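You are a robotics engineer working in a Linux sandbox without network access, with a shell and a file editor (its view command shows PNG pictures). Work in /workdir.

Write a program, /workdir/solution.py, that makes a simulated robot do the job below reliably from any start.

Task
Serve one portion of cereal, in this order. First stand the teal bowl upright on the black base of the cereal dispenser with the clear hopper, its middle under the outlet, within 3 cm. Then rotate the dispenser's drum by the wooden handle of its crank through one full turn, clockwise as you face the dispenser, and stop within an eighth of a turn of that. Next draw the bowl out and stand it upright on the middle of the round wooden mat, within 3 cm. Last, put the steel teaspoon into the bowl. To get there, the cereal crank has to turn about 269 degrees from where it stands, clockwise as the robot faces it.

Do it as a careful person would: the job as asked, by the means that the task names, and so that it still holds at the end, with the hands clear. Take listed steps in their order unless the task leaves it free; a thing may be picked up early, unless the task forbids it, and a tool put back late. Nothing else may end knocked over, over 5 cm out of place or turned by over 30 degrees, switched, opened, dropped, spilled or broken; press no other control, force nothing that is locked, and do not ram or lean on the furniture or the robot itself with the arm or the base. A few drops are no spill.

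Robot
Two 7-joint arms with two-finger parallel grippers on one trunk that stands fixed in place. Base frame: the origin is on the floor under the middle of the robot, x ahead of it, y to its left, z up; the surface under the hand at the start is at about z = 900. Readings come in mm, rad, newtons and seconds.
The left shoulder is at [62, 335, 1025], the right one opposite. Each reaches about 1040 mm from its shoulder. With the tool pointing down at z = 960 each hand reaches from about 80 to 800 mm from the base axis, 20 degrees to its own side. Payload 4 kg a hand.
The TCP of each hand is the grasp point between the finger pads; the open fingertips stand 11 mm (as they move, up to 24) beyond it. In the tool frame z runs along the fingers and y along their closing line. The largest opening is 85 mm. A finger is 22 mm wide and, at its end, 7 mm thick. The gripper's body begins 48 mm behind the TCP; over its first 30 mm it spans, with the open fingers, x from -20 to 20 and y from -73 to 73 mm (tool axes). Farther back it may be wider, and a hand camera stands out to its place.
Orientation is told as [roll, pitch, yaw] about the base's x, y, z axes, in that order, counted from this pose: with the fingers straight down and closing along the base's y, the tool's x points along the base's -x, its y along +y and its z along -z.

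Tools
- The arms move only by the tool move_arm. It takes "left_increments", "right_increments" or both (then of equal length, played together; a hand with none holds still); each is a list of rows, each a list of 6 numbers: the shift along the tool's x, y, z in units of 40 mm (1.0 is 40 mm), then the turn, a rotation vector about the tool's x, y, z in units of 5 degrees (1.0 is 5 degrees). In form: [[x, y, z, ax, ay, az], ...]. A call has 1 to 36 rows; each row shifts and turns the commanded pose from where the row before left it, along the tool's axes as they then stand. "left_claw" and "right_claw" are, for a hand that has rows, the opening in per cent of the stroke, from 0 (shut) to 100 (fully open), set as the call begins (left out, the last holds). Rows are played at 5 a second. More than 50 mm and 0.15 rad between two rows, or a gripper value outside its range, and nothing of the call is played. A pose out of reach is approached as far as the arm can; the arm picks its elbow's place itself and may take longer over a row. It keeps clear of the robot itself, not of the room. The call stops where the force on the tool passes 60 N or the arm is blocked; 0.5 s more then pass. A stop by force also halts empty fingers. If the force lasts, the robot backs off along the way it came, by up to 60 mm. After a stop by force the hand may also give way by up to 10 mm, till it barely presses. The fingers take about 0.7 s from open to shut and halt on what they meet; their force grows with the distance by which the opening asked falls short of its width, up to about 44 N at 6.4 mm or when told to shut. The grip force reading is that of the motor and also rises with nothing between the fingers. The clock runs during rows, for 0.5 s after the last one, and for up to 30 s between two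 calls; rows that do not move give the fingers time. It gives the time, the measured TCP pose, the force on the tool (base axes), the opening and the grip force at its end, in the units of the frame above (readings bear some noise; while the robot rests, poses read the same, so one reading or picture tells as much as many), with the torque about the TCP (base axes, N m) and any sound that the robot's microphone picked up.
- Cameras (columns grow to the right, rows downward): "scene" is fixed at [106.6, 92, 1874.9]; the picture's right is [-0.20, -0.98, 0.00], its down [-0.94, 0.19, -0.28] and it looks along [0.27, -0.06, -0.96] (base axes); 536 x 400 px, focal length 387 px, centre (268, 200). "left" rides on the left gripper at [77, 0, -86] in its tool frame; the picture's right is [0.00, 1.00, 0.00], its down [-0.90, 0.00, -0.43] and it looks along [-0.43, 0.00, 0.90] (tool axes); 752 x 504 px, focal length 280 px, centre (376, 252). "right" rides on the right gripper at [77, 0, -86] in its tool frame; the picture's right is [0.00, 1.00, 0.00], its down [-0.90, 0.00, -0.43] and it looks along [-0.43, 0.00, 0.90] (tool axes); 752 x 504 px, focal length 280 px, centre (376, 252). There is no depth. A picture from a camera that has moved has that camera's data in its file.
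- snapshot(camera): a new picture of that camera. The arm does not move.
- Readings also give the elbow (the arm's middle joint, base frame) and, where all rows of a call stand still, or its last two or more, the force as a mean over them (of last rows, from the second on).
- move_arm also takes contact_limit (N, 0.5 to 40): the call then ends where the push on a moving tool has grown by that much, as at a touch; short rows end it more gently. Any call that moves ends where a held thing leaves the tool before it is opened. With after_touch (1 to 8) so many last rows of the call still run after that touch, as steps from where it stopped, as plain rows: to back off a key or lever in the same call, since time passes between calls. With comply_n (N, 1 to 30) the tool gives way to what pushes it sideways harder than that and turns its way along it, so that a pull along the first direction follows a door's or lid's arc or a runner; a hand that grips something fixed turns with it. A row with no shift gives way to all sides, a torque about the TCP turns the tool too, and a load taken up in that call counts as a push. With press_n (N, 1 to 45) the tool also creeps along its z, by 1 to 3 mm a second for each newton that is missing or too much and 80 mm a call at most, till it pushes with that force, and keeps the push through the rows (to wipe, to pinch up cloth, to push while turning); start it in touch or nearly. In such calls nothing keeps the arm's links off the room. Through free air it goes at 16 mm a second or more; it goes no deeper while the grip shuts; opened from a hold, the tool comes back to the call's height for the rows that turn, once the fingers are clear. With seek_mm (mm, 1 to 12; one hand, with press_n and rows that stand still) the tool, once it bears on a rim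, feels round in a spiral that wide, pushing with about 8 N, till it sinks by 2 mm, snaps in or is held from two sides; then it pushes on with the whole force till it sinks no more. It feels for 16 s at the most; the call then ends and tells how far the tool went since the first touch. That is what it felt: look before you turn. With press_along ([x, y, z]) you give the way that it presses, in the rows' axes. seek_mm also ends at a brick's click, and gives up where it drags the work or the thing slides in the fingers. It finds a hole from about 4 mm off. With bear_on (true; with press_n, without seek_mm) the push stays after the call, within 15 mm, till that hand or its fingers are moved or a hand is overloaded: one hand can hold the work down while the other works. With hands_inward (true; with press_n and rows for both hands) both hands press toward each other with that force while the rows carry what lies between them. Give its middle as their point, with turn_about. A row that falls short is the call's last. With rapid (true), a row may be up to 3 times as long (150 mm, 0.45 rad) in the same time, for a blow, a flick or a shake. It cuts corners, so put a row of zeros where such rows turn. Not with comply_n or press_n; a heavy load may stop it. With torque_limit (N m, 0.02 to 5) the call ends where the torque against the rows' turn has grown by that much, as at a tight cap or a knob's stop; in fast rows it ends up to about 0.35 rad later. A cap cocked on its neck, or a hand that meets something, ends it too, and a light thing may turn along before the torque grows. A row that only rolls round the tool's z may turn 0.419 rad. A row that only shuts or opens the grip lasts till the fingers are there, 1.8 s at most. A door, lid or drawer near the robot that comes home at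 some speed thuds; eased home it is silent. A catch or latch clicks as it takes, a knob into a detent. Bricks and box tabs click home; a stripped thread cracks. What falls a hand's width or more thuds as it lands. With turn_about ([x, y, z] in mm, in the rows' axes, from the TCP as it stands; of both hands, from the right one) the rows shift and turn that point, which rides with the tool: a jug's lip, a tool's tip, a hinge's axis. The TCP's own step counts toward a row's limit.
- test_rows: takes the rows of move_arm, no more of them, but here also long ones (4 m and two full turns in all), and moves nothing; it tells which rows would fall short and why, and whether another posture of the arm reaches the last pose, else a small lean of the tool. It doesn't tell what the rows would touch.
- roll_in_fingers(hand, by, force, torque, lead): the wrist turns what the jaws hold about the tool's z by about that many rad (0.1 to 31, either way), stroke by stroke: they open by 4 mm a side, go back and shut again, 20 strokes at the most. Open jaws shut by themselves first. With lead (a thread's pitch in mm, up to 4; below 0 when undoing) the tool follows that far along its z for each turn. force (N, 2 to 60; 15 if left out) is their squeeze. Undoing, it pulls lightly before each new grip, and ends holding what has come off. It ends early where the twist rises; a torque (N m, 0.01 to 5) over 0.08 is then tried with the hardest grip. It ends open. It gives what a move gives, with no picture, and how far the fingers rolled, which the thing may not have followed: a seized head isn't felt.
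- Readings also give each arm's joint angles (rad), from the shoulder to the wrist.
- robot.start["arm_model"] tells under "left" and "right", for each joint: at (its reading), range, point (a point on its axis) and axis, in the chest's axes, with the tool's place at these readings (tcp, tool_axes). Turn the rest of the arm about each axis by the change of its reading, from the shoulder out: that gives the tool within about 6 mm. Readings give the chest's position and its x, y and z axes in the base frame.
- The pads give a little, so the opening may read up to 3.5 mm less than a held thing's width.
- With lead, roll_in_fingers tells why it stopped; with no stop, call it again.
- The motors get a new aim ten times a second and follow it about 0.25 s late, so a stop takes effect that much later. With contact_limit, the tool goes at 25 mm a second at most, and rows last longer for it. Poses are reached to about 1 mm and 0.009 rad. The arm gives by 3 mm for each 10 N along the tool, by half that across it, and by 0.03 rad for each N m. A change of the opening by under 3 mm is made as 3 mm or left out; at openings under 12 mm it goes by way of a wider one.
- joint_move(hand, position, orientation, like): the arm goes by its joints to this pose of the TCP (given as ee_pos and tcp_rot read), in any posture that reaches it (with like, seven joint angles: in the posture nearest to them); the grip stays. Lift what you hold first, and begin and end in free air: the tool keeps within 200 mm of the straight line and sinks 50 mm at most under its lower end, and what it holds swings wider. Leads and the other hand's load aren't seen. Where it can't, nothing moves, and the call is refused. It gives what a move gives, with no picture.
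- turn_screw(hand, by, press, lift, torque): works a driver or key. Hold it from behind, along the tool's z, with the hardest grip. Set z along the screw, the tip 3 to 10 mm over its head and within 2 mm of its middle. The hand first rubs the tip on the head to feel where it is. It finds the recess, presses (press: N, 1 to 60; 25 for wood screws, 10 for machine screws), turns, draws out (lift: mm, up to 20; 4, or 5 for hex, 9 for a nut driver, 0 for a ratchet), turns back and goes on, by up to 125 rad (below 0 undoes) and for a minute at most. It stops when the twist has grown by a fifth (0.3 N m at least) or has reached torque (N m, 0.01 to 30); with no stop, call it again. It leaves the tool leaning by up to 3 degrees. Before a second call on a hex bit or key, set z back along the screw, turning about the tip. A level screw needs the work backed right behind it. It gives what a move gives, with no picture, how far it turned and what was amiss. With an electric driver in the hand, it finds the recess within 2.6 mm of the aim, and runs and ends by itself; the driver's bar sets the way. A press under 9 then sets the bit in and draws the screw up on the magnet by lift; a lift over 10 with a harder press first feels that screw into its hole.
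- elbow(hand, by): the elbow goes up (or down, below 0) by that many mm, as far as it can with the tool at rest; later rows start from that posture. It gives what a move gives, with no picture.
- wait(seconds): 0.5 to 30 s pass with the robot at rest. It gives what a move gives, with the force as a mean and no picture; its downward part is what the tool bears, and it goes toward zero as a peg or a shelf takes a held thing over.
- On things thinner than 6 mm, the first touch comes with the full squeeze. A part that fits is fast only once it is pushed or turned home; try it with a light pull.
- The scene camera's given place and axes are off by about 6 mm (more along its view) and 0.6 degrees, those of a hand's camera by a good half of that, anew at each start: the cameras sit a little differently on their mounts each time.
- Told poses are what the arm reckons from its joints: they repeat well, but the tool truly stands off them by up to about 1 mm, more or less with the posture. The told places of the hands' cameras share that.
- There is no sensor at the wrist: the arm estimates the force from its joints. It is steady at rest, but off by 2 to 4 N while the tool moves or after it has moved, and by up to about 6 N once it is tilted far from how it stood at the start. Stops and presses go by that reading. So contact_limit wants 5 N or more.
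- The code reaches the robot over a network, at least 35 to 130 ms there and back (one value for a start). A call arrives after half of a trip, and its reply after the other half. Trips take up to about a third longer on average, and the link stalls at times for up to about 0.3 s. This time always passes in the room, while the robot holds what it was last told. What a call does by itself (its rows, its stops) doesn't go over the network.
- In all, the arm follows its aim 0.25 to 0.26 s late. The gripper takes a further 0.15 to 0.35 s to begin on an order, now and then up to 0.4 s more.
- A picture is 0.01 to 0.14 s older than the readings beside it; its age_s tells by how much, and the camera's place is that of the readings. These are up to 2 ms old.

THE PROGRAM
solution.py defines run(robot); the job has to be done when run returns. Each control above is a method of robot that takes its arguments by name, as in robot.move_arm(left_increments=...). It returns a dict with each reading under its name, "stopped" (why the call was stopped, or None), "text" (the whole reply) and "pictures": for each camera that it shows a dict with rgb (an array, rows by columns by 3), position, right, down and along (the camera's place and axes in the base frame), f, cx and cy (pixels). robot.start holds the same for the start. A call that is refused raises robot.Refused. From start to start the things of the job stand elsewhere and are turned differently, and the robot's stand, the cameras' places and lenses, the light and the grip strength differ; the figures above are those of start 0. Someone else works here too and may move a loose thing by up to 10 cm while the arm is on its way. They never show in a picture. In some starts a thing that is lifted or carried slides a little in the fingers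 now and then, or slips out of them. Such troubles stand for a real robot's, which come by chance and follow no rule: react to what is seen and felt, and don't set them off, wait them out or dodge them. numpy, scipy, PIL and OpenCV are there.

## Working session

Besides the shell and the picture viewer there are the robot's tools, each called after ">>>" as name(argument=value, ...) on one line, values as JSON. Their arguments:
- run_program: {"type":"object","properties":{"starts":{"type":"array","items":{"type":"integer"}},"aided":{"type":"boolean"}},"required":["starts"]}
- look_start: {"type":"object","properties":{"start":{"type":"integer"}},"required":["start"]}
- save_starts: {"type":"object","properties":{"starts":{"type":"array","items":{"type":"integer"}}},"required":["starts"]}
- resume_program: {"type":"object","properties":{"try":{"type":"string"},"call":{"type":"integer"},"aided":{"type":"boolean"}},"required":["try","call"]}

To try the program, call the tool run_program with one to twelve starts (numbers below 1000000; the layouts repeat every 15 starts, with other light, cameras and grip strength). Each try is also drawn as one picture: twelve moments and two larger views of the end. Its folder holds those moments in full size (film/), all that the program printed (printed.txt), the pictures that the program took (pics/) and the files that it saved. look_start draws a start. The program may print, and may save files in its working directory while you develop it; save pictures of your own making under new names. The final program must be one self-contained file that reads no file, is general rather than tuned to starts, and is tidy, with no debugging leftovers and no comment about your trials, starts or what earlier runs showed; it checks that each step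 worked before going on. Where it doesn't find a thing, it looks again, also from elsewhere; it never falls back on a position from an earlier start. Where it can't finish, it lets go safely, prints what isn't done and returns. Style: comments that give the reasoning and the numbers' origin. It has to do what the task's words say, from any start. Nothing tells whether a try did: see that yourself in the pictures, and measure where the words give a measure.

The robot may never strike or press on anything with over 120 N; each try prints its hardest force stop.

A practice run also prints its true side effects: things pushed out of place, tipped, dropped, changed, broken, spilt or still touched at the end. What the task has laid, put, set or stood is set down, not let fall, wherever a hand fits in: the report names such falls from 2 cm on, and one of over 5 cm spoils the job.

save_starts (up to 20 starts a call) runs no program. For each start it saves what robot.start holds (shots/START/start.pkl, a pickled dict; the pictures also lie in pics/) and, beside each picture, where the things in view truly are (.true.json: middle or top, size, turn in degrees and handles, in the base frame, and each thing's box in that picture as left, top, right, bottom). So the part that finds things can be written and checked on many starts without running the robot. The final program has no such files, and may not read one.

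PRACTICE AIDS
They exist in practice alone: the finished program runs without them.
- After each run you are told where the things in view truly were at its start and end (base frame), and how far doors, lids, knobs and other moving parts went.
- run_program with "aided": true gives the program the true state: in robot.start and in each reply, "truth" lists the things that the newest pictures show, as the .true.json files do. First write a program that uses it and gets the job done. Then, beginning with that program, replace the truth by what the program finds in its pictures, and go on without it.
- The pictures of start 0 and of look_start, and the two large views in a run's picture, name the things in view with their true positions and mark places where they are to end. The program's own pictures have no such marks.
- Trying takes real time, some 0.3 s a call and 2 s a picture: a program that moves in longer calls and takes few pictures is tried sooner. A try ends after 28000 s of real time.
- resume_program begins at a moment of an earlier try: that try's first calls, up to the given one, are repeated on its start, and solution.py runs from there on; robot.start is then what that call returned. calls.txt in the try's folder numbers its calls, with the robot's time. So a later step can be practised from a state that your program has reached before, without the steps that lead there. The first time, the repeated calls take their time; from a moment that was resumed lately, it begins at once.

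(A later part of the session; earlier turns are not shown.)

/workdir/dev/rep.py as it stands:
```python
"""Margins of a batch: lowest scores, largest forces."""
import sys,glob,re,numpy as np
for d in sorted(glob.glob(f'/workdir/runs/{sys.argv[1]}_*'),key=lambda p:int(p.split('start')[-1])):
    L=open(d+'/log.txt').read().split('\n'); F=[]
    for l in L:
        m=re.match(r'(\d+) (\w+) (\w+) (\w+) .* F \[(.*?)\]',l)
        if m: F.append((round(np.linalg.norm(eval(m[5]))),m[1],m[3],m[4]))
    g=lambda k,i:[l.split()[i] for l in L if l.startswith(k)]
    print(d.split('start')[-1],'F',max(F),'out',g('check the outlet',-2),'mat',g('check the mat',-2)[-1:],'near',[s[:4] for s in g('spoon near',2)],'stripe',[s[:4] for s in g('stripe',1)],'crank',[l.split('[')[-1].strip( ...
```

>>> run_program(starts=[113,114,115,116,117,118,119,120,121,122,123,124])

```text
start 113: the program ran to its end; ended at 539 s after 260 calls; force stops 0; side effects: none; picture: runs/017_start113/film.png
truly, at the start (base frame, mm): cereal bowl middle [343.0, -101.0, 930.0], turned -138.0 degrees; spot under the cereal dispenser top [610.0, -158.0, 912.0], turned -90.0 degrees; cereal crank middle [538.0, -176.0, 1063.0], turned to 91.2 degrees (shut 0.0, open 360.0); trivet middle [314.0, 189.0, 905.0], turned 26.0 degrees; teaspoon middle [397.0, -269.0, 903.0], turned -6.0 degrees; crock spigot middle [469.0, -450.0, 1128.0], turned to 0.0 degrees (shut 0.0, open 70.0); sandwich press switch middle [489.0, 120.0, 928.0], turned to -7.0 degrees (shut -7.0, open 7.0); cereal dispenser middle [628.0, -158.0, 1080.0], turned -90.0 degrees; dish brush middle [290.0, -498.0, 920.0], turned 90.0 degrees; water crock middle [599.0, -450.0, 1078.0], turned -90.0 degrees;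 sandwich press plate middle [603.0, 230.0, 993.0], turned to -0.0 degrees (shut 0.0, open 100.0); sandwich press middle [626.0, 230.0, 934.0], turned -90.0 degrees; water cupboard drawer middle [459.0, -327.0, 771.0], slid to 0.0 (shut 0.0, open 406.0)
truly, at the end (base frame, mm): cereal bowl middle [312.0, 187.0, 940.0], turned -67.0 degrees; spot under the cereal dispenser top [610.0, -158.0, 912.0], turned -90.0 degrees; cereal crank middle [538.0, -158.0, 1082.0], turned to 361.3 degrees (shut 0.0, open 360.0); trivet middle [314.0, 189.0, 905.0], turned 26.0 degrees; teaspoon middle [318.0, 160.0, 952.0], turned 104.0 degrees; crock spigot middle [469.0, -450.0, 1128.0], turned to 0.0 degrees (shut 0.0, open 70.0); measuring beaker middle [330.0, 402.0, 948.0], turned 90.0 degrees; water crock middle [599.0, -450.0, 1078.0], turned -90.0 degrees; dish brush middle [290.0, -498.0, 920.0], turned 90.0 degrees; sandwich press plate middle [603.0, 230.0, 993.0], turned to -0.0 degrees (shut 0.0, open 100.0); sandwich press switch middle [489.0, 120.0, 928.0], turned to -7.0 degrees (shut -7.0, open 7.0)
truly, parts that move: cereal crank turns from 0 (shut) to 360 (open) degrees: 91.2 at the start, 91 to 361.3 on the way, 361.3 at the end; crock spigot turns from 0 (shut) to 70 (open) degrees: 0 at the start, 0 to 0 on the way, 0 at the end; sandwich press switch turns from -7 (shut) to 7 (open) degrees: -7 at the start, -7 to -7 on the way, -7 at the end; sandwich press plate turns from 0 (shut) to 100 (open) degrees: -0 at the start, -0 to -0 on the way, -0 at the end; water cupboard drawer slides from 0 (shut) to 406 (open) mm: 0 at the start, 0 to 0 on the way, 0 at the end; ice maker lid turns from 0 (shut) to 88 (open) degrees: -0 at the start, -0 to -0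 on the way, -0 at the end; ice maker button slides from 0 (shut) to 4 (open) mm: -0 at the start, -0 to -0 on the way, -0 at the end; door-side garden louvre second slat turns from 0 (shut) to 76 (open) degrees: 35 at the start, 35 to 35 on the way, 35 at the end
Trying to stand the bowl on the mat: the bowl is not where it was seen.
Done.

start 114: the program ran to its end; ended at 491 s after 227 calls; force stops 0; side effects: none; picture: runs/017_start114/film.png
truly, at the start (base frame, mm): cereal bowl middle [387.0, -85.0, 930.0], turned -81.0 degrees; spot under the cereal dispenser top [630.0, -80.0, 912.0], turned -90.0 degrees; cereal crank middle [558.0, -99.0, 1063.0], turned to 91.2 degrees (shut 0.0, open 360.0); trivet middle [366.0, 224.0, 905.0], turned 2.0 degrees; teaspoon middle [416.0, -317.0, 903.0], turned 9.0 degrees; crock spigot middle [519.0, -400.0, 1128.0], turned to 0.0 degrees (shut 0.0, open 70.0); dish brush middle [310.0, -420.0, 920.0], turned 90.0 degrees; water crock middle [649.0, -400.0, 1078.0], turned -90.0 degrees; sandwich press switch middle [539.0, 170.0, 928.0], turned to -7.0 degrees (shut -7.0, open 7.0); cereal dispenser middle [648.0, -80.0, 1080.0], turned -90.0 degrees; sandwich press plate middle [653.0, 280.0, 993.0], turned to -0.0 degrees (shut 0.0, open 100.0); water cupboard drawer middle [509.0, -278.0, 771.0], slid to 0.0 (shut 0.0, open 406.0); sandwich press middle [676.0, 280.0, 934.0], turned -90.0 degrees
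truly, at the end (base frame, mm): cereal bowl middle [368.0, 224.0, 940.0], turned -84.0 degrees; spot under the cereal dispenser top [630.0, -80.0, 912.0], turned -90.0 degrees; cereal crank middle [558.0, -80.0, 1082.0], turned to 359.1 degrees (shut 0.0, open 360.0); trivet middle [366.0, 224.0, 905.0], turned 2.0 degrees; teaspoon middle [379.0, 203.0, 950.0], turned 114.0 degrees; crock spigot middle [519.0, -400.0, 1128.0], turned to 0.0 degrees (shut 0.0, open 70.0); dish brush middle [310.0, -420.0, 920.0], turned 90.0 degrees; measuring beaker middle [350.0, 480.0, 948.0], turned 90.0 degrees; water crock middle [649.0, -400.0, 1078.0], turned -90.0 degrees
truly, parts that move: cereal crank turns from 0 (shut) to 360 (open) degrees: 91.2 at the start, 91.1 to 359.1 on the way, 359.1 at the end; crock spigot turns from 0 (shut) to 70 (open) degrees: 0 at the start, 0 to 0 on the way, 0 at the end; sandwich press switch turns from -7 (shut) to 7 (open) degrees: -7 at the start, -7 to -7 on the way, -7 at the end; sandwich press plate turns from 0 (shut) to 100 (open) degrees: -0 at the start, -0 to -0 on the way, -0 at the end; water cupboard drawer slides from 0 (shut) to 406 (open) mm: 0 at the start, 0 to 0 on the way, 0 at the end; door-side garden louvre second slat turns from 0 (shut) to 76 (open) degrees: 35 at the start, 35 to 35 on the way, 35 at the end; door-side garden louvre first slat turns from 0 (shut) to 76 (open) degrees: 35 at the start, 35 to 35 on the way, 35 at the end; snack cupboard drawer slides from 0 (shut) to 406 (open) mm: 0 at the start, 0 to 0 on the way, 0 at the end
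Done.

start 115: the program ran to its end; ended at 428 s after 205 calls; force stops 0; side effects: none; picture: runs/017_start115/film.png
truly, at the start (base frame, mm): cereal bowl middle [374.0, -9.0, 930.0], turned -179.0 degrees; spot under the cereal dispenser top [610.0, -73.0, 912.0], turned -90.0 degrees; cereal crank middle [538.0, -92.0, 1063.0], turned to 91.2 degrees (shut 0.0, open 360.0); trivet middle [336.0, 280.0, 905.0], turned 80.0 degrees; teaspoon middle [437.0, -234.0, 903.0], turned 36.0 degrees; crock spigot middle [469.0, -450.0, 1128.0], turned to 0.0 degrees (shut 0.0, open 70.0); sandwich press switch middle [489.0, 120.0, 928.0], turned to -7.0 degrees (shut -7.0, open 7.0); cereal dispenser middle [628.0, -73.0, 1080.0], turned -90.0 degrees; dish brush middle [290.0, -413.0, 920.0], turned 90.0 degrees; water crock middle [599.0, -450.0, 1078.0], turned -90.0 degrees; sandwich press plate middle [603.0, 230.0, 993.0], turned to -0.0 degrees (shut 0.0, open 100.0); sandwich press middle [626.0, 230.0, 934.0], turned -90.0 degrees; water cupboard drawer middle [459.0, -328.0, 771.0], slid to 0.0 (shut 0.0, open 406.0)
truly, at the end (base frame, mm): cereal bowl middle [335.0, 278.0, 940.0], turned -178.0 degrees; spot under the cereal dispenser top [610.0, -72.0, 912.0], turned -90.0 degrees; cereal crank middle [538.0, -71.0, 1082.0], turned to 358.2 degrees (shut 0.0, open 360.0); trivet middle [336.0, 280.0, 905.0], turned 79.0 degrees; teaspoon middle [338.0, 245.0, 954.0], turned 102.0 degrees; crock spigot middle [469.0, -450.0, 1128.0], turned to 0.0 degrees (shut 0.0, open 70.0); dish brush middle [290.0, -413.0, 920.0], turned 90.0 degrees; water crock middle [599.0, -450.0, 1078.0], turned -90.0 degrees; measuring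 beaker middle [330.0, 487.0, 948.0], turned 90.0 degrees; sandwich press plate middle [603.0, 230.0, 993.0], turned to -0.0 degrees (shut 0.0, open 100.0); sandwich press switch middle [489.0, 120.0, 928.0], turned to -7.0 degrees (shut -7.0, open 7.0)
truly, parts that move: cereal crank turns from 0 (shut) to 360 (open) degrees: 91.2 at the start, 90.8 to 358.2 on the way, 358.2 at the end; crock spigot turns from 0 (shut) to 70 (open) degrees: 0 at the start, 0 to 0 on the way, 0 at the end; sandwich press switch turns from -7 (shut) to 7 (open) degrees: -7 at the start, -7 to -7 on the way, -7 at the end; sandwich press plate turns from 0 (shut) to 100 (open) degrees: -0 at the start, -0 to -0 on the way, -0 at the end; water cupboard drawer slides from 0 (shut) to 406 (open) mm: 0 at the start, 0 to 0 on the way, 0 at the end; ice maker lid turns from 0 (shut) to 88 (open) degrees: -0 at the start, -0 to -0 on the way, -0 at the end; ice maker button slides from 0 (shut) to 4 (open) mm: -0 at the start, -0 to -0 on the way, -0 at the end; corner garden louvre crank turns from 0 (shut) to 300 (open) degrees: 140 at the start, 140 to 140 on the way, 140 at the end
Done.

start 116: the program ran to its end; ended at 568 s after 258 calls; force stops 0; side effects: none; picture: runs/017_start116/film.png
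truly, at the start (base frame, mm): cereal bowl middle [501.0, -120.0, 930.0], turned -93.0 degrees; spot under the cereal dispenser top [710.0, -158.0, 912.0], turned -90.0 degrees; cereal crank middle [638.0, -176.0, 1063.0], turned to 91.2 degrees (shut 0.0, open 360.0); trivet middle [421.0, 118.0, 905.0], turned -3.0 degrees; teaspoon middle [370.0, -180.0, 903.0], turned -89.0 degrees; crock spigot middle [569.0, -450.0, 1128.0], turned to 0.0 degrees (shut 0.0, open 70.0); sandwich press switch middle [589.0, 120.0, 928.0], turned to -7.0 degrees (shut -7.0, open 7.0); dish brush middle [390.0, -498.0, 920.0], turned 90.0 degrees; cereal dispenser middle [728.0, -158.0, 1080.0], turned -90.0 degrees; sandwich press plate middle [703.0, 230.0, 993.0], turned to -0.0 degrees (shut 0.0, open 100.0); sandwich press middle [726.0, 230.0, 934.0], turned -90.0 degrees; water crock middle [699.0, -450.0, 1078.0], turned -90.0 degrees; measuring beaker middle [430.0, 402.0, 948.0], turned 90.0 degrees
truly, at the end (base frame, mm): cereal bowl middle [417.0, 117.0, 940.0], turned -73.0 degrees; spot under the cereal dispenser top [710.0, -158.0, 912.0], turned -90.0 degrees; cereal crank middle [638.0, -157.0, 1082.0], turned to 359.5 degrees (shut 0.0, open 360.0); trivet middle [421.0, 118.0, 905.0], turned -3.0 degrees; teaspoon middle [431.0, 92.0, 952.0], turned 121.0 degrees; crock spigot middle [569.0, -450.0, 1128.0], turned to 0.0 degrees (shut 0.0, open 70.0); measuring beaker middle [430.0, 402.0, 948.0], turned 90.0 degrees; dish brush middle [390.0, -498.0, 920.0], turned 90.0 degrees
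truly, parts that move: cereal crank turns from 0 (shut) to 360 (open) degrees: 91.2 at the start, 91.1 to 359.5 on the way, 359.5 at the end; crock spigot turns from 0 (shut) to 70 (open) degrees: 0 at the start, 0 to 0 on the way, 0 at the end; sandwich press switch turns from -7 (shut) to 7 (open) degrees: -7 at the start, -7 to -7 on the way, -7 at the end; sandwich press plate turns from 0 (shut) to 100 (open) degrees: -0 at the start, -0 to -0 on the way, -0 at the end; door-side garden louvre third slat turns from 0 (shut) to 76 (open) degrees: 35 at the start, 35 to 35 on the way, 35 at the end; door-side garden louvre second slat turns from 0 (shut) to 76 (open) degrees: 35 at the start, 35 to 35 on the way, 35 at the end; door-side garden louvre first slat turns from 0 (shut) to 76 (open) degrees: 35 at the start, 35 to 35 on the way, 35 at the end; water cupboard drawer slides from 0 (shut) to 406 (open) mm: 0 at the start, 0 to 0 on the way, 0 at the end
Trying to put the spoon into the bowl: the right arm was stopped (stopped in row 9 (right hand): the held thing left the tool).
Done.

start 117: the program ran to its end; ended at 392 s after 192 calls; force stops 0; side effects: none; picture: runs/017_start117/film.png
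truly, at the start (base frame, mm): cereal bowl middle [545.0, -147.0, 930.0], turned -58.0 degrees; spot under the cereal dispenser top [760.0, -161.0, 912.0], turned -90.0 degrees; cereal crank middle [688.0, -179.0, 1063.0], turned to 91.2 degrees (shut 0.0, open 360.0); trivet middle [517.0, 115.0, 905.0], turned -127.0 degrees; teaspoon middle [526.0, -328.0, 903.0], turned -98.0 degrees; sandwich press switch middle [639.0, 120.0, 928.0], turned to -7.0 degrees (shut -7.0, open 7.0); sandwich press plate middle [753.0, 230.0, 993.0], turned to -0.0 degrees (shut 0.0, open 100.0); crock spigot middle [619.0, -450.0, 1128.0], turned to 0.0 degrees (shut 0.0, open 70.0); cereal dispenser middle [778.0, -161.0, 1080.0], turned -90.0 degrees; measuring beaker middle [480.0, 399.0, 948.0], turned 90.0 degrees; dish brush middle [440.0, -501.0, 920.0], turned 90.0 degrees; sandwich press middle [776.0, 230.0, 934.0], turned -90.0 degrees
truly, at the end (base frame, mm): cereal bowl middle [502.0, 115.0, 940.0], turned -100.0 degrees; spot under the cereal dispenser top [760.0, -161.0, 912.0], turned -90.0 degrees; cereal crank middle [688.0, -160.0, 1082.0], turned to 357.1 degrees (shut 0.0, open 360.0); trivet middle [517.0, 115.0, 905.0], turned -127.0 degrees; teaspoon middle [523.0, 92.0, 954.0], turned 130.0 degrees; crock spigot middle [619.0, -450.0, 1128.0], turned to 0.0 degrees (shut 0.0, open 70.0); measuring beaker middle [480.0, 399.0, 948.0], turned 90.0 degrees; dish brush middle [440.0, -501.0, 920.0], turned 90.0 degrees
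truly, parts that move: cereal crank turns from 0 (shut) to 360 (open) degrees: 91.2 at the start, 90.9 to 357.1 on the way, 357.1 at the end; sandwich press switch turns from -7 (shut) to 7 (open) degrees: -7 at the start, -7 to -7 on the way, -7 at the end; sandwich press plate turns from 0 (shut) to 100 (open) degrees: -0 at the start, -0 to -0 on the way, -0 at the end; crock spigot turns from 0 (shut) to 70 (open) degrees: 0 at the start, 0 to 0 on the way, 0 at the end; ice maker lid turns from 0 (shut) to 88 (open) degrees: -0 at the start, -0 to -0 on the way, -0 at the end; snack cupboard drawer slides from 0 (shut) to 406 (open) mm: 0 at the start, 0 to 0 on the way, 0 at the end; water cupboard drawer slides from 0 (shut) to 406 (open) mm: 0 at the start, 0 to 0 on the way, 0 at the end; corner garden louvre crank turns from 0 (shut) to 300 (open) degrees: 140 at the start, 140 to 140 on the way, 140 at the end
Done.

start 118: the program ran to its end; ended at 425 s after 211 calls; force stops 0; side effects: none; picture: runs/017_start118/film.png
truly, at the start (base frame, mm): cereal bowl middle [388.0, -30.0, 930.0], turned 43.0 degrees; spot under the cereal dispenser top [660.0, -20.0, 912.0], turned -90.0 degrees; cereal crank middle [588.0, -39.0, 1063.0], turned to 91.2 degrees (shut 0.0, open 360.0); trivet middle [378.0, 179.0, 905.0], turned 7.0 degrees; teaspoon middle [457.0, -213.0, 903.0], turned 107.0 degrees; crock spigot middle [519.0, -300.0, 1128.0], turned to 0.0 degrees (shut 0.0, open 70.0); dish brush middle [340.0, -360.0, 920.0], turned 90.0 degrees; sandwich press switch middle [539.0, 270.0, 928.0], turned to -7.0 degrees (shut -7.0, open 7.0); cereal dispenser middle [678.0, -20.0, 1080.0], turned -90.0 degrees; water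 crock middle [649.0, -300.0, 1078.0], turned -90.0 degrees; sandwich press plate middle [653.0, 380.0, 993.0], turned to -0.0 degrees (shut 0.0, open 100.0)
truly, at the end (base frame, mm): cereal bowl middle [379.0, 178.0, 940.0], turned 21.0 degrees; spot under the cereal dispenser top [660.0, -20.0, 912.0], turned -90.0 degrees; cereal crank middle [588.0, -19.0, 1082.0], turned to 356.7 degrees (shut 0.0, open 360.0); trivet middle [378.0, 179.0, 905.0], turned 7.0 degrees; teaspoon middle [387.0, 154.0, 952.0], turned 112.0 degrees; crock spigot middle [519.0, -300.0, 1128.0], turned to 0.0 degrees (shut 0.0, open 70.0); dish brush middle [340.0, -360.0, 920.0], turned 90.0 degrees; water crock middle [649.0, -300.0, 1078.0], turned -90.0 degrees; sandwich press switch middle [539.0, 270.0, 928.0], turned to -7.0 degrees (shut -7.0, open 7.0); measuring beaker middle [380.0, 540.0, 948.0], turned 90.0 degrees
truly, parts that move: cereal crank turns from 0 (shut) to 360 (open) degrees: 91.2 at the start, 91.1 to 356.7 on the way, 356.7 at the end; crock spigot turns from 0 (shut) to 70 (open) degrees: 0 at the start, 0 to 0 on the way, 0 at the end; sandwich press switch turns from -7 (shut) to 7 (open) degrees: -7 at the start, -7 to -7 on the way, -7 at the end; sandwich press plate turns from 0 (shut) to 100 (open) degrees: -0 at the start, -0 to -0 on the way, -0 at the end; water cupboard drawer slides from 0 (shut) to 406 (open) mm: 0 at the start, 0 to 0 on the way, 0 at the end; door-side garden louvre crank turns from 0 (shut) to 300 (open) degrees: 140 at the start, 140 to 140 on the way, 140 at the end; door-side garden louvre first slat turns from 0 (shut) to 76 (open) degrees: 35 at the start, 35 to 35 on the way, 35 at the end; door-side garden louvre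 second slat turns from 0 (shut) to 76 (open) degrees: 35 at the start, 35 to 35 on the way, 35 at the end
Done.

start 119: the program ran to its end; ended at 421 s after 196 calls; force stops 0; side effects: none; picture: runs/017_start119/film.png
truly, at the start (base frame, mm): cereal bowl middle [513.0, 53.0, 930.0], turned 83.0 degrees; spot under the cereal dispenser top [760.0, -53.0, 912.0], turned -90.0 degrees; cereal crank middle [688.0, -71.0, 1063.0], turned to 91.2 degrees (shut 0.0, open 360.0); trivet middle [510.0, 265.0, 905.0], turned -175.0 degrees; teaspoon middle [530.0, -407.0, 903.0], turned 107.0 degrees; crock spigot middle [619.0, -300.0, 1128.0], turned to 0.0 degrees (shut 0.0, open 70.0); dish brush middle [440.0, -393.0, 920.0], turned 90.0 degrees; sandwich press switch middle [639.0, 270.0, 928.0], turned to -7.0 degrees (shut -7.0, open 7.0)
truly, at the end (base frame, mm): cereal bowl middle [497.0, 266.0, 940.0], turned 68.0 degrees; spot under the cereal dispenser top [760.0, -52.0, 912.0], turned -90.0 degrees; cereal crank middle [688.0, -52.0, 1082.0], turned to 358.1 degrees (shut 0.0, open 360.0); trivet middle [510.0, 265.0, 905.0], turned -175.0 degrees; teaspoon middle [501.0, 241.0, 952.0], turned 101.0 degrees; crock spigot middle [619.0, -300.0, 1128.0], turned to 0.0 degrees (shut 0.0, open 70.0); dish brush middle [440.0, -393.0, 920.0], turned 90.0 degrees
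truly, parts that move: cereal crank turns from 0 (shut) to 360 (open) degrees: 91.2 at the start, 90.3 to 358.1 on the way, 358.1 at the end; crock spigot turns from 0 (shut) to 70 (open) degrees: 0 at the start, 0 to 0 on the way, 0 at the end; sandwich press switch turns from -7 (shut) to 7 (open) degrees: -7 at the start, -7 to -7 on the way, -7 at the end; sandwich press plate turns from 0 (shut) to 100 (open) degrees: -0 at the start, -0 to -0 on the way, -0 at the end; water cupboard drawer slides from 0 (shut) to 406 (open) mm: 0 at the start, 0 to 0 on the way, 0 at the end; door-side garden louvre crank turns from 0 (shut) to 300 (open) degrees: 140 at the start, 140 to 140 on the way, 140 at the end; snack cupboard drawer slides from 0 (shut) to 406 (open) mm: 0 at the start, 0 to 0 on the way, 0 at the end
Done.

start 120: the program ran to its end; ended at 398 s after 195 calls; force stops 0; side effects: none; picture: runs/017_start120/film.png
truly, at the start (base frame, mm): cereal bowl middle [310.0, 65.0, 930.0], turned 164.0 degrees; spot under the cereal dispenser top [609.0, 20.0, 912.0], turned -90.0 degrees; cereal crank middle [537.0, 1.0, 1063.0], turned to 91.2 degrees (shut 0.0, open 360.0); trivet middle [304.0, 263.0, 905.0], turned -12.0 degrees; teaspoon middle [372.0, -154.0, 903.0], turned -178.0 degrees; crock spigot middle [419.0, -300.0, 1128.0], turned to 0.0 degrees (shut 0.0, open 70.0); sandwich press switch middle [439.0, 270.0, 928.0], turned to -7.0 degrees (shut -7.0, open 7.0); water crock middle [549.0, -300.0, 1078.0], turned -90.0 degrees; dish brush middle [289.0, -320.0, 920.0], turned 90.0 degrees; cereal dispenser middle [627.0, 20.0, 1080.0], turned -90.0 degrees; sandwich press plate middle [553.0, 380.0, 993.0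], turned to -0.0 degrees (shut 0.0, open 100.0); sandwich press middle [576.0, 380.0, 934.0], turned -90.0 degrees; water cupboard drawer middle [409.0, -178.0, 771.0], slid to 0.0 (shut 0.0, open 406.0)
truly, at the end (base frame, mm): cereal bowl middle [290.0, 262.0, 940.0], turned 164.0 degrees; spot under the cereal dispenser top [609.0, 20.0, 912.0], turned -90.0 degrees; cereal crank middle [537.0, 20.0, 1082.0], turned to 358.5 degrees (shut 0.0, open 360.0); trivet middle [304.0, 263.0, 905.0], turned -12.0 degrees; teaspoon middle [299.0, 240.0, 950.0], turned 113.0 degrees; crock spigot middle [419.0, -300.0, 1128.0], turned to 0.0 degrees (shut 0.0, open 70.0); water crock middle [549.0, -300.0, 1078.0], turned -90.0 degrees; dish brush middle [289.0, -320.0, 920.0], turned 90.0 degrees; sandwich press switch middle [439.0, 270.0, 928.0], turned to -7.0 degrees (shut -7.0, open 7.0); sandwich press plate middle [553.0, 380.0, 993.0], turned to -0.0 degrees (shut 0.0, open 100.0)
truly, parts that move: cereal crank turns from 0 (shut) to 360 (open) degrees: 91.2 at the start, 91.2 to 358.5 on the way, 358.5 at the end; crock spigot turns from 0 (shut) to 70 (open) degrees: 0 at the start, 0 to 0 on the way, 0 at the end; sandwich press switch turns from -7 (shut) to 7 (open) degrees: -7 at the start, -7 to -7 on the way, -7 at the end; sandwich press plate turns from 0 (shut) to 100 (open) degrees: -0 at the start, -0 to -0 on the way, -0 at the end; water cupboard drawer slides from 0 (shut) to 406 (open) mm: 0 at the start, 0 to 0 on the way, 0 at the end; door-side garden louvre first slat turns from 0 (shut) to 76 (open) degrees: 35 at the start, 35 to 35 on the way, 35 at the end; snack cupboard drawer slides from 0 (shut) to 406 (open) mm: 0 at the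 start, 0 to 0 on the way, 0 at the end; door-side garden louvre crank turns from 0 (shut) to 300 (open) degrees: 140 at the start, 140 to 140 on the way, 140 at the end
Done.

start 121: the program ran to its end; ended at 570 s after 249 calls; force stops 0; side effects: none; picture: runs/017_start121/film.png
truly, at the start (base frame, mm): cereal bowl middle [272.0, 15.0, 930.0], turned -175.0 degrees; spot under the cereal dispenser top [560.0, -36.0, 912.0], turned -90.0 degrees; cereal crank middle [488.0, -55.0, 1063.0], turned to 91.2 degrees (shut 0.0, open 360.0); trivet middle [288.0, 222.0, 905.0], turned -119.0 degrees; teaspoon middle [336.0, -135.0, 903.0], turned 1.0 degrees; crock spigot middle [419.0, -300.0, 1128.0], turned to 0.0 degrees (shut 0.0, open 70.0); water crock middle [549.0, -300.0, 1078.0], turned -90.0 degrees; sandwich press switch middle [439.0, 270.0, 928.0], turned to -7.0 degrees (shut -7.0, open 7.0); cereal dispenser middle [578.0, -36.0, 1080.0], turned -90.0 degrees; dish brush middle [240.0, -376.0, 920.0], turned 90.0 degrees; sandwich press plate middle [553.0, 380.0, 993.0], turned to -0.0 degrees (shut 0.0, open 100.0); sandwich press middle [576.0, 380.0, 934.0], turned -90.0 degrees; water cupboard drawer middle [409.0, -178.0, 771.0], slid to 0.0 (shut 0.0, open 406.0)
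truly, at the end (base frame, mm): cereal bowl middle [287.0, 220.0, 940.0], turned -179.0 degrees; spot under the cereal dispenser top [560.0, -36.0, 912.0], turned -90.0 degrees; cereal crank middle [488.0, -34.0, 1082.0], turned to 354.9 degrees (shut 0.0, open 360.0); trivet middle [288.0, 222.0, 905.0], turned -119.0 degrees; teaspoon middle [294.0, 199.0, 951.0], turned 104.0 degrees; crock spigot middle [419.0, -300.0, 1128.0], turned to 0.0 degrees (shut 0.0, open 70.0); water crock middle [549.0, -300.0, 1078.0], turned -90.0 degrees; dish brush middle [240.0, -376.0, 920.0], turned 90.0 degrees; sandwich press plate middle [553.0, 380.0, 993.0], turned to -0.0 degrees (shut 0.0, open 100.0); measuring beaker middle [280.0, 524.0, 948.0], turned 90.0 degrees
truly, parts that move: cereal crank turns from 0 (shut) to 360 (open) degrees: 91.2 at the start, 90.6 to 354.9 on the way, 354.9 at the end; crock spigot turns from 0 (shut) to 70 (open) degrees: 0 at the start, 0 to 0 on the way, 0 at the end; sandwich press switch turns from -7 (shut) to 7 (open) degrees: -7 at the start, -7 to -7 on the way, -7 at the end; sandwich press plate turns from 0 (shut) to 100 (open) degrees: -0 at the start, -0 to -0 on the way, -0 at the end; water cupboard drawer slides from 0 (shut) to 406 (open) mm: 0 at the start, 0 to 0 on the way, 0 at the end; door-side garden louvre first slat turns from 0 (shut) to 76 (open) degrees: 35 at the start, 35 to 35 on the way, 35 at the end; door-side garden louvre second slat turns from 0 (shut) to 76 (open) degrees: 35 at the start, 35 to 35 on the way, 35 at the end; snack cupboard drawer slides from 0 (shut) to 406 (open) mm: 0 at the start, 0 to 0 on the way, 0 at the end
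Trying to put the spoon into the bowl: the left arm was stopped (stopped in row 11 (left hand): the held thing left the tool).
Done.

start 122: the program ran to its end; ended at 541 s after 238 calls; force stops 0; side effects: none; picture: runs/017_start122/film.png
truly, at the start (base frame, mm): cereal bowl middle [431.0, 20.0, 930.0], turned -113.0 degrees; spot under the cereal dispenser top [698.0, -80.0, 912.0], turned -90.0 degrees; cereal crank middle [626.0, -98.0, 1063.0], turned to 91.2 degrees (shut 0.0, open 360.0); trivet middle [406.0, 315.0, 905.0], turned 179.0 degrees; teaspoon middle [361.0, -224.0, 903.0], turned -14.0 degrees; crock spigot middle [519.0, -400.0, 1128.0], turned to 0.0 degrees (shut 0.0, open 70.0); sandwich press switch middle [539.0, 170.0, 928.0], turned to -7.0 degrees (shut -7.0, open 7.0); dish brush middle [378.0, -420.0, 920.0], turned 90.0 degrees; sandwich press plate middle [653.0, 280.0, 993.0], turned to -0.0 degrees (shut 0.0, open 100.0); cereal dispenser middle [716.0, -80.0, 1080.0], turned -90.0 degrees; measuring beaker middle [418.0, 480.0, 948.0], turned 90.0 degrees; water crock middle [649.0, -400.0, 1078.0], turned -90.0 degrees; sandwich press middle [676.0, 280.0, 934.0], turned -90.0 degrees
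truly, at the end (base frame, mm): cereal bowl middle [395.0, 315.0, 940.0], turned -113.0 degrees; spot under the cereal dispenser top [698.0, -79.0, 912.0], turned -91.0 degrees; cereal crank middle [626.0, -77.0, 1082.0], turned to 358.7 degrees (shut 0.0, open 360.0); trivet middle [406.0, 315.0, 905.0], turned 179.0 degrees; teaspoon middle [396.0, 286.0, 953.0], turned 90.0 degrees; crock spigot middle [519.0, -400.0, 1128.0], turned to 0.0 degrees (shut 0.0, open 70.0); dish brush middle [378.0, -420.0, 920.0], turned 90.0 degrees; measuring beaker middle [418.0, 480.0, 948.0], turned 90.0 degrees; water crock middle [649.0, -400.0, 1078.0], turned -90.0 degrees
truly, parts that move: cereal crank turns from 0 (shut) to 360 (open) degrees: 91.2 at the start, 90.7 to 358.7 on the way, 358.7 at the end; crock spigot turns from 0 (shut) to 70 (open) degrees: 0 at the start, 0 to 0 on the way, 0 at the end; sandwich press switch turns from -7 (shut) to 7 (open) degrees: -7 at the start, -7 to -7 on the way, -7 at the end; sandwich press plate turns from 0 (shut) to 100 (open) degrees: -0 at the start, -0 to -0 on the way, -0 at the end; corner garden louvre crank turns from 0 (shut) to 300 (open) degrees: 140 at the start, 140 to 140 on the way, 140 at the end; water cupboard drawer slides from 0 (shut) to 406 (open) mm: 0 at the start, 0 to 0 on the way, 0 at the end; door-side garden louvre second slat turns from 0 (shut) to 76 (open) degrees: 35 at the start, 35 to 35 on the way, 35 at the end; door-side garden louvre first slat turns from 0 (shut) to 76 (open) degrees: 35 at the start, 35 to 35 on the way, 35 at the end
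Trying to put the spoon into the bowl: the left arm was stopped (stopped in row 8 (left hand): the held thing left the tool).
Done.

start 123: the program ran to its end; ended at 446 s after 200 calls; force stops 0; side effects: none; picture: runs/017_start123/film.png
truly, at the start (base frame, mm): cereal bowl middle [532.0, -49.0, 930.0], turned 93.0 degrees; spot under the cereal dispenser top [742.0, -80.0, 912.0], turned -90.0 degrees; cereal crank middle [670.0, -99.0, 1063.0], turned to 91.2 degrees (shut 0.0, open 360.0); trivet middle [418.0, 142.0, 905.0], turned -64.0 degrees; teaspoon middle [581.0, -233.0, 903.0], turned 160.0 degrees; sandwich press switch middle [589.0, 170.0, 928.0], turned to -7.0 degrees (shut -7.0, open 7.0); dish brush middle [422.0, -420.0, 920.0], turned 90.0 degrees; sandwich press plate middle [703.0, 280.0, 993.0], turned to -0.0 degrees (shut 0.0, open 100.0)
truly, at the end (base frame, mm): cereal bowl middle [417.0, 144.0, 940.0], turned 113.0 degrees; spot under the cereal dispenser top [742.0, -80.0, 912.0], turned -90.0 degrees; cereal crank middle [670.0, -80.0, 1082.0], turned to 360.6 degrees (shut 0.0, open 360.0); trivet middle [418.0, 142.0, 905.0], turned -64.0 degrees; teaspoon middle [438.0, 130.0, 950.0], turned 146.0 degrees; dish brush middle [422.0, -420.0, 920.0], turned 90.0 degrees; measuring beaker middle [462.0, 480.0, 948.0], turned 90.0 degrees
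truly, parts that move: cereal crank turns from 0 (shut) to 360 (open) degrees: 91.2 at the start, 91.2 to 360.6 on the way, 360.6 at the end; sandwich press switch turns from -7 (shut) to 7 (open) degrees: -7 at the start, -7 to -7 on the way, -7 at the end; sandwich press plate turns from 0 (shut) to 100 (open) degrees: -0 at the start, -0 to -0 on the way, -0 at the end; crock spigot turns from 0 (shut) to 70 (open) degrees: 0 at the start, 0 to 0 on the way, 0 at the end; water cupboard drawer slides from 0 (shut) to 406 (open) mm: 0 at the start, 0 to 0 on the way, 0 at the end; door-side garden louvre second slat turns from 0 (shut) to 76 (open) degrees: 35 at the start, 35 to 35 on the way, 35 at the end; door-side garden louvre first slat turns from 0 (shut) to 76 (open) degrees: 35 at the start, 35 to 35 on the way, 35 at the end; snack cupboard drawer slides from 0 (shut) to 406 (open) mm: 0 at the start, 0 to 0 on the way, 0 at the end
Done.

start 124: the program ran to its end; ended at 424 s after 202 calls; force stops 0; side effects: none; picture: runs/017_start124/film.png
truly, at the start (base frame, mm): cereal bowl middle [432.0, -82.0, 930.0], turned -3.0 degrees; spot under the cereal dispenser top [710.0, -84.0, 912.0], turned -90.0 degrees; cereal crank middle [638.0, -102.0, 1063.0], turned to 91.2 degrees (shut 0.0, open 360.0); trivet middle [415.0, 152.0, 905.0], turned -125.0 degrees; teaspoon middle [686.0, -251.0, 903.0], turned 148.0 degrees; crock spigot middle [569.0, -450.0, 1128.0], turned to 0.0 degrees (shut 0.0, open 70.0); dish brush middle [390.0, -424.0, 920.0], turned 90.0 degrees; sandwich press switch middle [589.0, 120.0, 928.0], turned to -7.0 degrees (shut -7.0, open 7.0); water crock middle [699.0, -450.0, 1078.0],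 turned -90.0 degrees; cereal dispenser middle [728.0, -84.0, 1080.0], turned -90.0 degrees; sandwich press plate middle [703.0, 230.0, 993.0], turned to -0.0 degrees (shut 0.0, open 100.0); water cupboard drawer middle [559.0, -327.0, 771.0], slid to 0.0 (shut 0.0, open 406.0)
truly, at the end (base frame, mm): cereal bowl middle [413.0, 151.0, 940.0], turned 8.0 degrees; spot under the cereal dispenser top [710.0, -84.0, 912.0], turned -90.0 degrees; cereal crank middle [638.0, -85.0, 1082.0], turned to 363.9 degrees (shut 0.0, open 360.0); trivet middle [415.0, 152.0, 905.0], turned -125.0 degrees; teaspoon middle [416.0, 127.0, 950.0], turned 97.0 degrees; crock spigot middle [569.0, -450.0, 1128.0], turned to 0.0 degrees (shut 0.0, open 70.0); dish brush middle [390.0, -424.0, 920.0], turned 90.0 degrees; measuring beaker middle [430.0, 476.0, 948.0], turned 90.0 degrees
truly, parts that move: cereal crank turns from 0 (shut) to 360 (open) degrees: 91.2 at the start, 91.1 to 364 on the way, 363.9 at the end; crock spigot turns from 0 (shut) to 70 (open) degrees: 0 at the start, 0 to 0 on the way, 0 at the end; sandwich press switch turns from -7 (shut) to 7 (open) degrees: -7 at the start, -7 to -7 on the way, -7 at the end; sandwich press plate turns from 0 (shut) to 100 (open) degrees: -0 at the start, -0 to -0 on the way, -0 at the end; water cupboard drawer slides from 0 (shut) to 406 (open) mm: 0 at the start, 0 to 0 on the way, 0 at the end; ice maker lid turns from 0 (shut) to 88 (open) degrees: -0 at the start, -0 to -0 on the way, -0 at the end; snack cupboard drawer slides from 0 (shut) to 406 (open) mm: 0 at the start, 0 to 0 on the way, 0 at the end; door-side garden louvre first slat turns from 0 (shut) to 76 (open) degrees: 35 at the start, 35 to 35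 on the way, 35 at the end
Done.
```

```bash
cd /workdir; python dev/rep.py 017 | cut -c1-230; for n in 113 116 121 122; do echo "== $n"; sed 's/ real [0-9]*//; s/ q \[[^]]*\]//' runs/017_start$n/log.txt | grep "STEP\|TROUBLE\|^held\|^candid\|^fallen\|^serve\|^check" | cut -c1-170; done
```

```text
113 F (12, '189', 'begin', 'swing') out ['9'] mat ['3'] near ['1.40', '1.27'] stripe ['0.0'] crank ['92.9', '89.4', '1.3', '-6.2', '-6.1']
114 F (6, '95', 'run', 'turn_crank') out ['8'] mat ['3'] near ['1.59', '1.54'] stripe ['0.0'] crank ['93.2', '91.2', '1.6', '0.7']
115 F (8, '86', 'run', 'turn_crank') out ['11'] mat ['2'] near ['1.26', '1.31'] stripe ['0.0'] crank ['94.9', '93.6', '2.', '-0.6']
116 F (8, '93', 'run', 'turn_crank') out ['8'] mat ['3'] near ['1.26', '1.23', '1.30', '1.26'] stripe ['0.49', '0.0'] crank ['91.3', '91.1', '2.9', '1.2']
117 F (4, '187', 'begin', 'swing') out ['9'] mat ['15'] near ['1.16', '1.11'] stripe ['0.0'] crank ['91.1', '90.5', '2.2', '1.3']
118 F (8, '91', 'turn_crank', 'fingers') out ['10'] mat ['0'] near ['1.26', '1.36'] stripe ['0.0'] crank ['91.3', '90.6', '1.1', '-4.7']
119 F (6, '83', 'run', 'turn_crank') out ['11'] mat ['14'] near ['1.22', '1.25'] stripe ['0.0'] crank ['91.7', '90.3', '1.9', '3.']
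120 F (9, '86', 'run', 'turn_crank') out ['6'] mat ['13'] near ['1.22', '1.12'] stripe ['0.0'] crank ['92.1', '91.7', '1.', '0.8']
121 F (8, '88', 'run', 'turn_crank') out ['9'] mat ['0'] near ['1.39', '1.22', '1.48', '1.23'] stripe ['0.53', '0.0'] crank ['92.', '91.6', '1.5', '2.1']
122 F (9, '88', 'run', 'turn_crank') out ['12'] mat ['12'] near ['1.57', '1.48', '1.66', '1.66'] stripe ['0.53', '0.0'] crank ['91.9', '91.4', '357.1', '3.526e+02']
123 F (6, '86', 'run', 'turn_crank') out ['11'] mat ['3'] near ['1.47', '1.44'] stripe ['0.0'] crank ['91.3', '91.4', '-3.4', '-4.9']
124 F (6, '62', 'begin', 'swing') out ['8'] mat ['3'] near ['1.16', '1.23'] stripe ['0.0'] crank ['96.2', '90.5', '0.1', '0.2']
== 113
STEP look over the counter
STEP stand the bowl under the outlet
held [ 344.  -100.4  948.3] 0.02633574395080297 1.9537519589203214
held [ 425.2 -152.9  958.4] 14.918334365246789 -0.6485914411930196
held [ 598.2 -153.2  957.2] 16.772713573319916 0.9814621489129252
check the outlet [ 602.5 -154.8  911.9] [ 610.9 -156.6  900. ] 9 1.0
STEP turn the crank
STEP stand the bowl on the mat
TROUBLE the bowl is not where it was seen
STEP stand the bowl on the mat
held [ 596.8 -147.   955.8] 14.795271112432298 0.38644032062703104
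held [ 432.3 -152.2  956. ] 16.924950422203196 2.930966133258522
held [358.9  48.5 968.2] 6.928745593523345 2.624495848746079
held [312.9 187.2 965. ] 0.5622468014160801 2.472095984606568
check the mat's middle [311.9 184.7 907.8] [314.5 187.  910. ] 3 0.8
STEP put the spoon into the bowl
candidates (1.28, [399.0, -270.0], True) (0.71, [502.0, -262.0], True) (0.53, [440.0, -330.0], True)
serve right [[-220, -106, 170], [-253, 187, 283]]
check the mat's middle [311.3 187.7 909.1] [314.5 187.  910. ] 3 0.8
STEP check the crank once more
== 116
STEP look over the counter
STEP stand the bowl under the outlet
held [ 504.1 -120.2  948.6] 1.9747502956997098 3.9278866115197673
held [ 522.3 -156.5  959.2] 14.40274436038942 -0.6794168235608993
held [ 695.3 -156.5  956.7] 16.358076280289993 0.951714629170425
check the outlet [ 702.  -157.8  911.1] [ 710.3 -157.6  900. ] 8 1.1
STEP turn the crank
STEP stand the bowl on the mat
held [ 693.9 -154.5  955.7] 16.295807460899006 2.0885609621498418
held [ 527.1 -151.8  957. ] 16.03983663509081 1.7263326392417468
held [472.  -16.2 971.7] 7.315212372289359 -0.27262466997726165
held [423.6 116.4 961. ] 2.181079087752158 5.5649216648376125
check the mat's middle [416.6 116.8 907.3] [420.3 116.3 910. ] 4 0.0
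STEP put the spoon into the bowl
candidates (1.11, [368.0, -179.0], True) (0.72, [390.0, -286.0], True) (0.64, [474.0, -642.0], True)
serve right [[-342, -18, 90], [-206, 131, -58]]
TROUBLE the right arm was stopped (stopped in row 9 (right hand): the held thing left the tool)
STEP put the spoon into the bowl
check the mat's middle [417.7 116.7 909.2] [420.3 116.3 910. ] 3 0.8
fallen 0.19665258 [279.   7. 900.] 180.0
candidates (1.16, [361.0, -225.0], True) (0.54, [391.0, -306.0], True) (0.37, [468.0, -619.0], True)
serve right [[-349, -64, 85], [-205, 131, -58]]
check the mat's middle [417.7 116.5 909. ] [420.3 116.3 910. ] 3 0.9
STEP check the crank once more
== 121
STEP look over the counter
STEP stand the bowl under the outlet
held [277.   12.6 936.8] 2.5156601916546286 13.59871587981823
held [374.8 -30.7 960.4] 14.394322827255488 8.243814921390054
held [548.6 -30.6 957.2] 16.61293935827016 9.498240292903375
check the outlet [552.6 -31.9 911.7] [561.9 -33.8 900. ] 9 0.8
STEP turn the crank
STEP stand the bowl on the mat
held [548.7 -40.4 954.1] 16.61215881998158 5.167115786028063
held [379.7 -38.5 955.5] 15.926892695037624 6.657905759780334
held [339.8  82.9 968.7] 9.362586227323165 8.462816568112913
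held [288.1 225.8 960.7] 4.03386100958375 12.523077804874703
check the mat's middle [289.  220.6 905. ] [288.2 222.6 910. ] 2 0.7
STEP put the spoon into the bowl
candidates (1.17, [336.0, -133.0], True) (0.58, [423.0, 430.0], True) (0.58, [402.0, -197.0], True)
serve left [[-232, -102, 180], [-233, 90, 284]]
TROUBLE the left arm was stopped (stopped in row 11 (left hand): the held thing left the tool)
STEP put the spoon into the bowl
check the mat's middle [288.9 222.5 907.3] [288.2 222.6 910. ] 1 1.2
fallen 0.5288767 [321. -53. 900.] -132.0
candidates (1.06, [322.0, -54.0], True) (0.9, [321.0, -53.0], False) (0.66, [382.0, 27.0], True)
serve left [[-244, -26, -135], [-233, 92, -76]]
check the mat's middle [288.6 222.5 907.3] [288.2 222.6 910. ] 0 1.1
STEP check the crank once more
== 122
STEP look over the counter
STEP stand the bowl under the outlet
held [431.   25.1 944.1] 1.3142551858630285 5.079379712646784
held [514.1 -76.2 955.6] 14.613980617291306 5.721175123430299
held [683.5 -80.3 958.6] 16.727587064520353 6.956179004648476
check the outlet [686.1 -82.8 912.1] [697.6 -81.7 900. ] 12 1.2
STEP turn the crank
STEP stand the bowl on the mat
held [682.8 -85.7 951.9] 16.023184857572268 6.21725405027567
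held [514.6 -82.6 958.6] 15.833765216515484 4.8427901075865805
held [353.1  38.7 949.7] 1.1518949904563867 6.1210686182022584
held [372.1 167.6 966.5] 1.1510184825028265 3.367331979383522
held [396.3 313.4 965.1] 0.25079306909623 3.595371308954242
check the mat's middle [397.5 313.  907.6] [408.6 312.8 910. ] 11 0.4
STEP put the spoon into the bowl
candidates (1.48, [357.0, -222.0], True) (0.57, [353.0, -569.0], True) (0.47, [406.0, -286.0], True)
serve left [[-344, -148, 170], [-269, 225, 285]]
TROUBLE the left arm was stopped (stopped in row 8 (left hand): the held thing left the tool)
STEP put the spoon into the bowl
check the mat's middle [397.4 314.9 905.7] [408.6 312.8 910. ] 11 1.1
fallen 0.44277698 [ 380. -118.  900.] -159.0
candidates (1.48, [380.0, -119.0], True) (0.9, [380.0, -118.0], False) (0.6, [403.0, -48.0], True)
serve left [[-323, -48, -160], [-312, 222, -90]]
check the mat's middle [397.1 315.1 905.5] [408.6 312.8 910. ] 12 1.1
STEP check the crank once more
```

```bash
cd /workdir; grep -n -B16 -A3 "TROUBLE" runs/017_start113/log.txt | sed 's/ real [0-9]*//; s/ q \[[^]]*\]//' | cut -c1-210; cat src/z_exp.py src/z_debug.py
```

```text
182-fit wood [167.] [0.98] [ 1.13 -0.94]
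183-121 snap left
184-122 snap right
185-123 snap scene
186-fit teal [51.] [0.57] [ 1.73 -0.97  0.58 -0.03  0.25  0.  ]
187-way 4 43 62
188-124 joint_move begin swing left t 273.9 [476.5, 162.1, 1179.3] F [-1.5, -0.9, 0.9] gap 52.4 dq 0.01 
189-125 joint_move begin swing left t 279.7 [525.2, -17.1, 1079.9] F [-1.8, -2.1, 0.4] gap 52.4 dq 0.01 
190-126 test every row is in reach
191-127 move_arm begin fingers left t 282.1 [525.2, -17.0, 1079.9] F [-1.8, -2.1, 0.3] gap 30.4  
192-128 move_arm move_bowl begin left t 284.1 [555.8, -36.9, 1039.1] F [-2.3, -1.0, 1.0] gap 30.4  
193-129 snap left
194-fit teal [48.] [0.75] [-0.87 -1.98  5.34  0.02 -0.24  0.  ]
195-fit teal [47.] [0.73] [ 1.11 -4.24  4.04 -0.   -0.    0.  ]
196-130 move_arm free_bowl fingers left t 286.0 [555.8, -36.9, 1039.2] F [-2.3, -1.0, 1.1] gap 30.4  
197-131 move_arm move_bowl withdraw left t 287.3 [551.3, -13.7, 1069.0] F [-3.5, -1.7, 1.0] gap 30.4  
198:TROUBLE the bowl is not where it was seen
199-STEP stand the bowl on the mat
200-way 0 75 75
201-132 move_arm begin swing left t 288.5 [551.8, -14.6, 1084.3] F [-3.3, -1.1, 0.3] gap 30.4  
# ---- experiment: lets things slip on purpose
class Inject(Spy):
    def __init__(s,r,bowls,spoons):
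        Spy.__init__(s,r); s.T={}; s.bowls,s.spoons=bowls,spoons; log('PLAN',bowls,spoons)
    def snapshot(s,**k):
        r=Spy.__getattr__(s,'snapshot')(**k)
        for t in r.get('truth') or []: s.T[t['name']]=t
        return r
    def move_arm(s,**k):
        call=Spy.__getattr__(s,'move_arm'); h='left' if 'left_increments' in k else 'right'; key=h+'_increments'
        job=s.job; arm=job.arms[h=='right']; room=job.room; rows=k[key]; names=[sys._getframe(i).f_code.co_name for i in (2,3,4)]
        P=[arm.pose]
        for r in rows: P.append(P[-1]@small_pose([*np.multiply(r[:3],40),*np.radians(r[3:])*5]))
        f=None
        if names[0]=='move_bowl' and 1.2<arm.gap<8 and s.bowls and room.bowl is None:
            kind,step,v=s.bowls[0]; y=np.sign(arm.pose[2,1])*50
            if step==names[1]:
                f=[(carry(np.linalg.inv(room.dispenser)@p,[0,y,55])[0] if kind=='base' else apart(carry(p,[0,y,55]),room.mat))-v for p in P]; q=s.bowls
        if names[0]=='go' and names[2]=='serve_spoon' and 6<arm.gap<14 and s.spoons:
            f=[apart(carry(p,[0,0,24]),room.bowl)-s.spoons[0] for p in P]; q=s.spoons
        for i in range(len(rows) if f else 0):
            if f[i]*f[i+1]<0:
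                log('INJECT',q.pop(0)); t=f[i]/(f[i]-f[i+1]); Z=[[0.]*6]
                call(**{key:rows[:i]+[[a*t for a in rows[i]]]})
                if q is s.bowls:
                    call(**{key:Z*6,h+'_claw':55}); call(**{key:[[0,0,-.5,0,0,0]]*2+Z}); r=call(**{key:Z*6,h+'_claw':0})
                else:
                    call(**{key:Z*4,h+'_claw':30}); call(**{key:[[0,0,-.4,0,0,0]]+Z}); r=call(**{key:Z*6,h+'_claw':0})
                return dict(r,stopped='injected slip')
        return call(**k)
_Job=Job
class Job(_Job):
    def __init__(s,robot): _Job.__init__(s,robot); robot.job=s
def run(robot):
    g=np.random.default_rng(int(abs(sum(robot.start['left_ee_pos'])+robot.start['pictures']['scene']['rgb'].mean()*100)*10))
    _run(Inject(robot,[],[round(g.uniform(92,118)),round(g.uniform(80,100))]))


# ---- development wrapper
import json, time, sys
def log(*a):
    with open('log.txt','a') as f: print(*a,file=f)
class Spy:
    def __init__(s,r): s.r=r; s.start=r.start; s.Refused=r.Refused; s.n=0; s.t0=time.time(); s.last=r.start
    def __getattr__(s,name):
        def call(**k):
            s.n+=1
            who=' '.join(f.f_code.co_name for f in [sys._getframe(i) for i in (3,2)])
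            try: r=getattr(s.r,name)(**k)
            except s.Refused as e:
                log(s.n,name,'REFUSED',e,str(k)[:400]); raise
            if name=='snapshot':
                p=r['pictures'][k['camera']]
                with open('views.jsonl','a') as f:
                    f.write(json.dumps(dict(n=s.n,camera=k['camera'],who=who,step=getattr(log,'step',''),position=list(map(float,p['position'])),truth=r.get('truth'),
                        state={a:b for a,b in s.last.items() if a.startswith(('left_','right_')) or a=='t'}),default=lambda a:a.tolist())+'\n')
                T={t['name']:t for t in r.get('truth') or []}
                log(s.n,'snap',k['camera'],*[(n[-5:],T[n]['centre'],T[n].get('tilt',T[n].get('now'))) for n in ('cereal bowl','teaspoon') if n in T])
            elif name=='test_rows': log(s.n,'test',r['text'][:300])
            else:
                s.last=r; h=k.get('hand') or ('left' if 'left_increments' in k else 'right')
                log(s.n,name,who,h,'t',r['t'],'real',round(time.time()-s.t0),r[h+'_ee_pos'],'F',r[h+'_ft_force'],'gap',r[h+'_finger_gap'],'q',np.round(r[h+'_joint angles'],1).tolist(),
                    ('dq %.2f'%abs(np.array(k['like'])-r[h+'_joint angles']).max()) if 'like' in k else '',(r['stopped'] or '')[:110],*[f'{a}={b}' for a,b in r.items() if 'sound' in a or 'heard' in a])
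            return r
        return call
_run=run
def run(robot): _run(Spy(robot))
```

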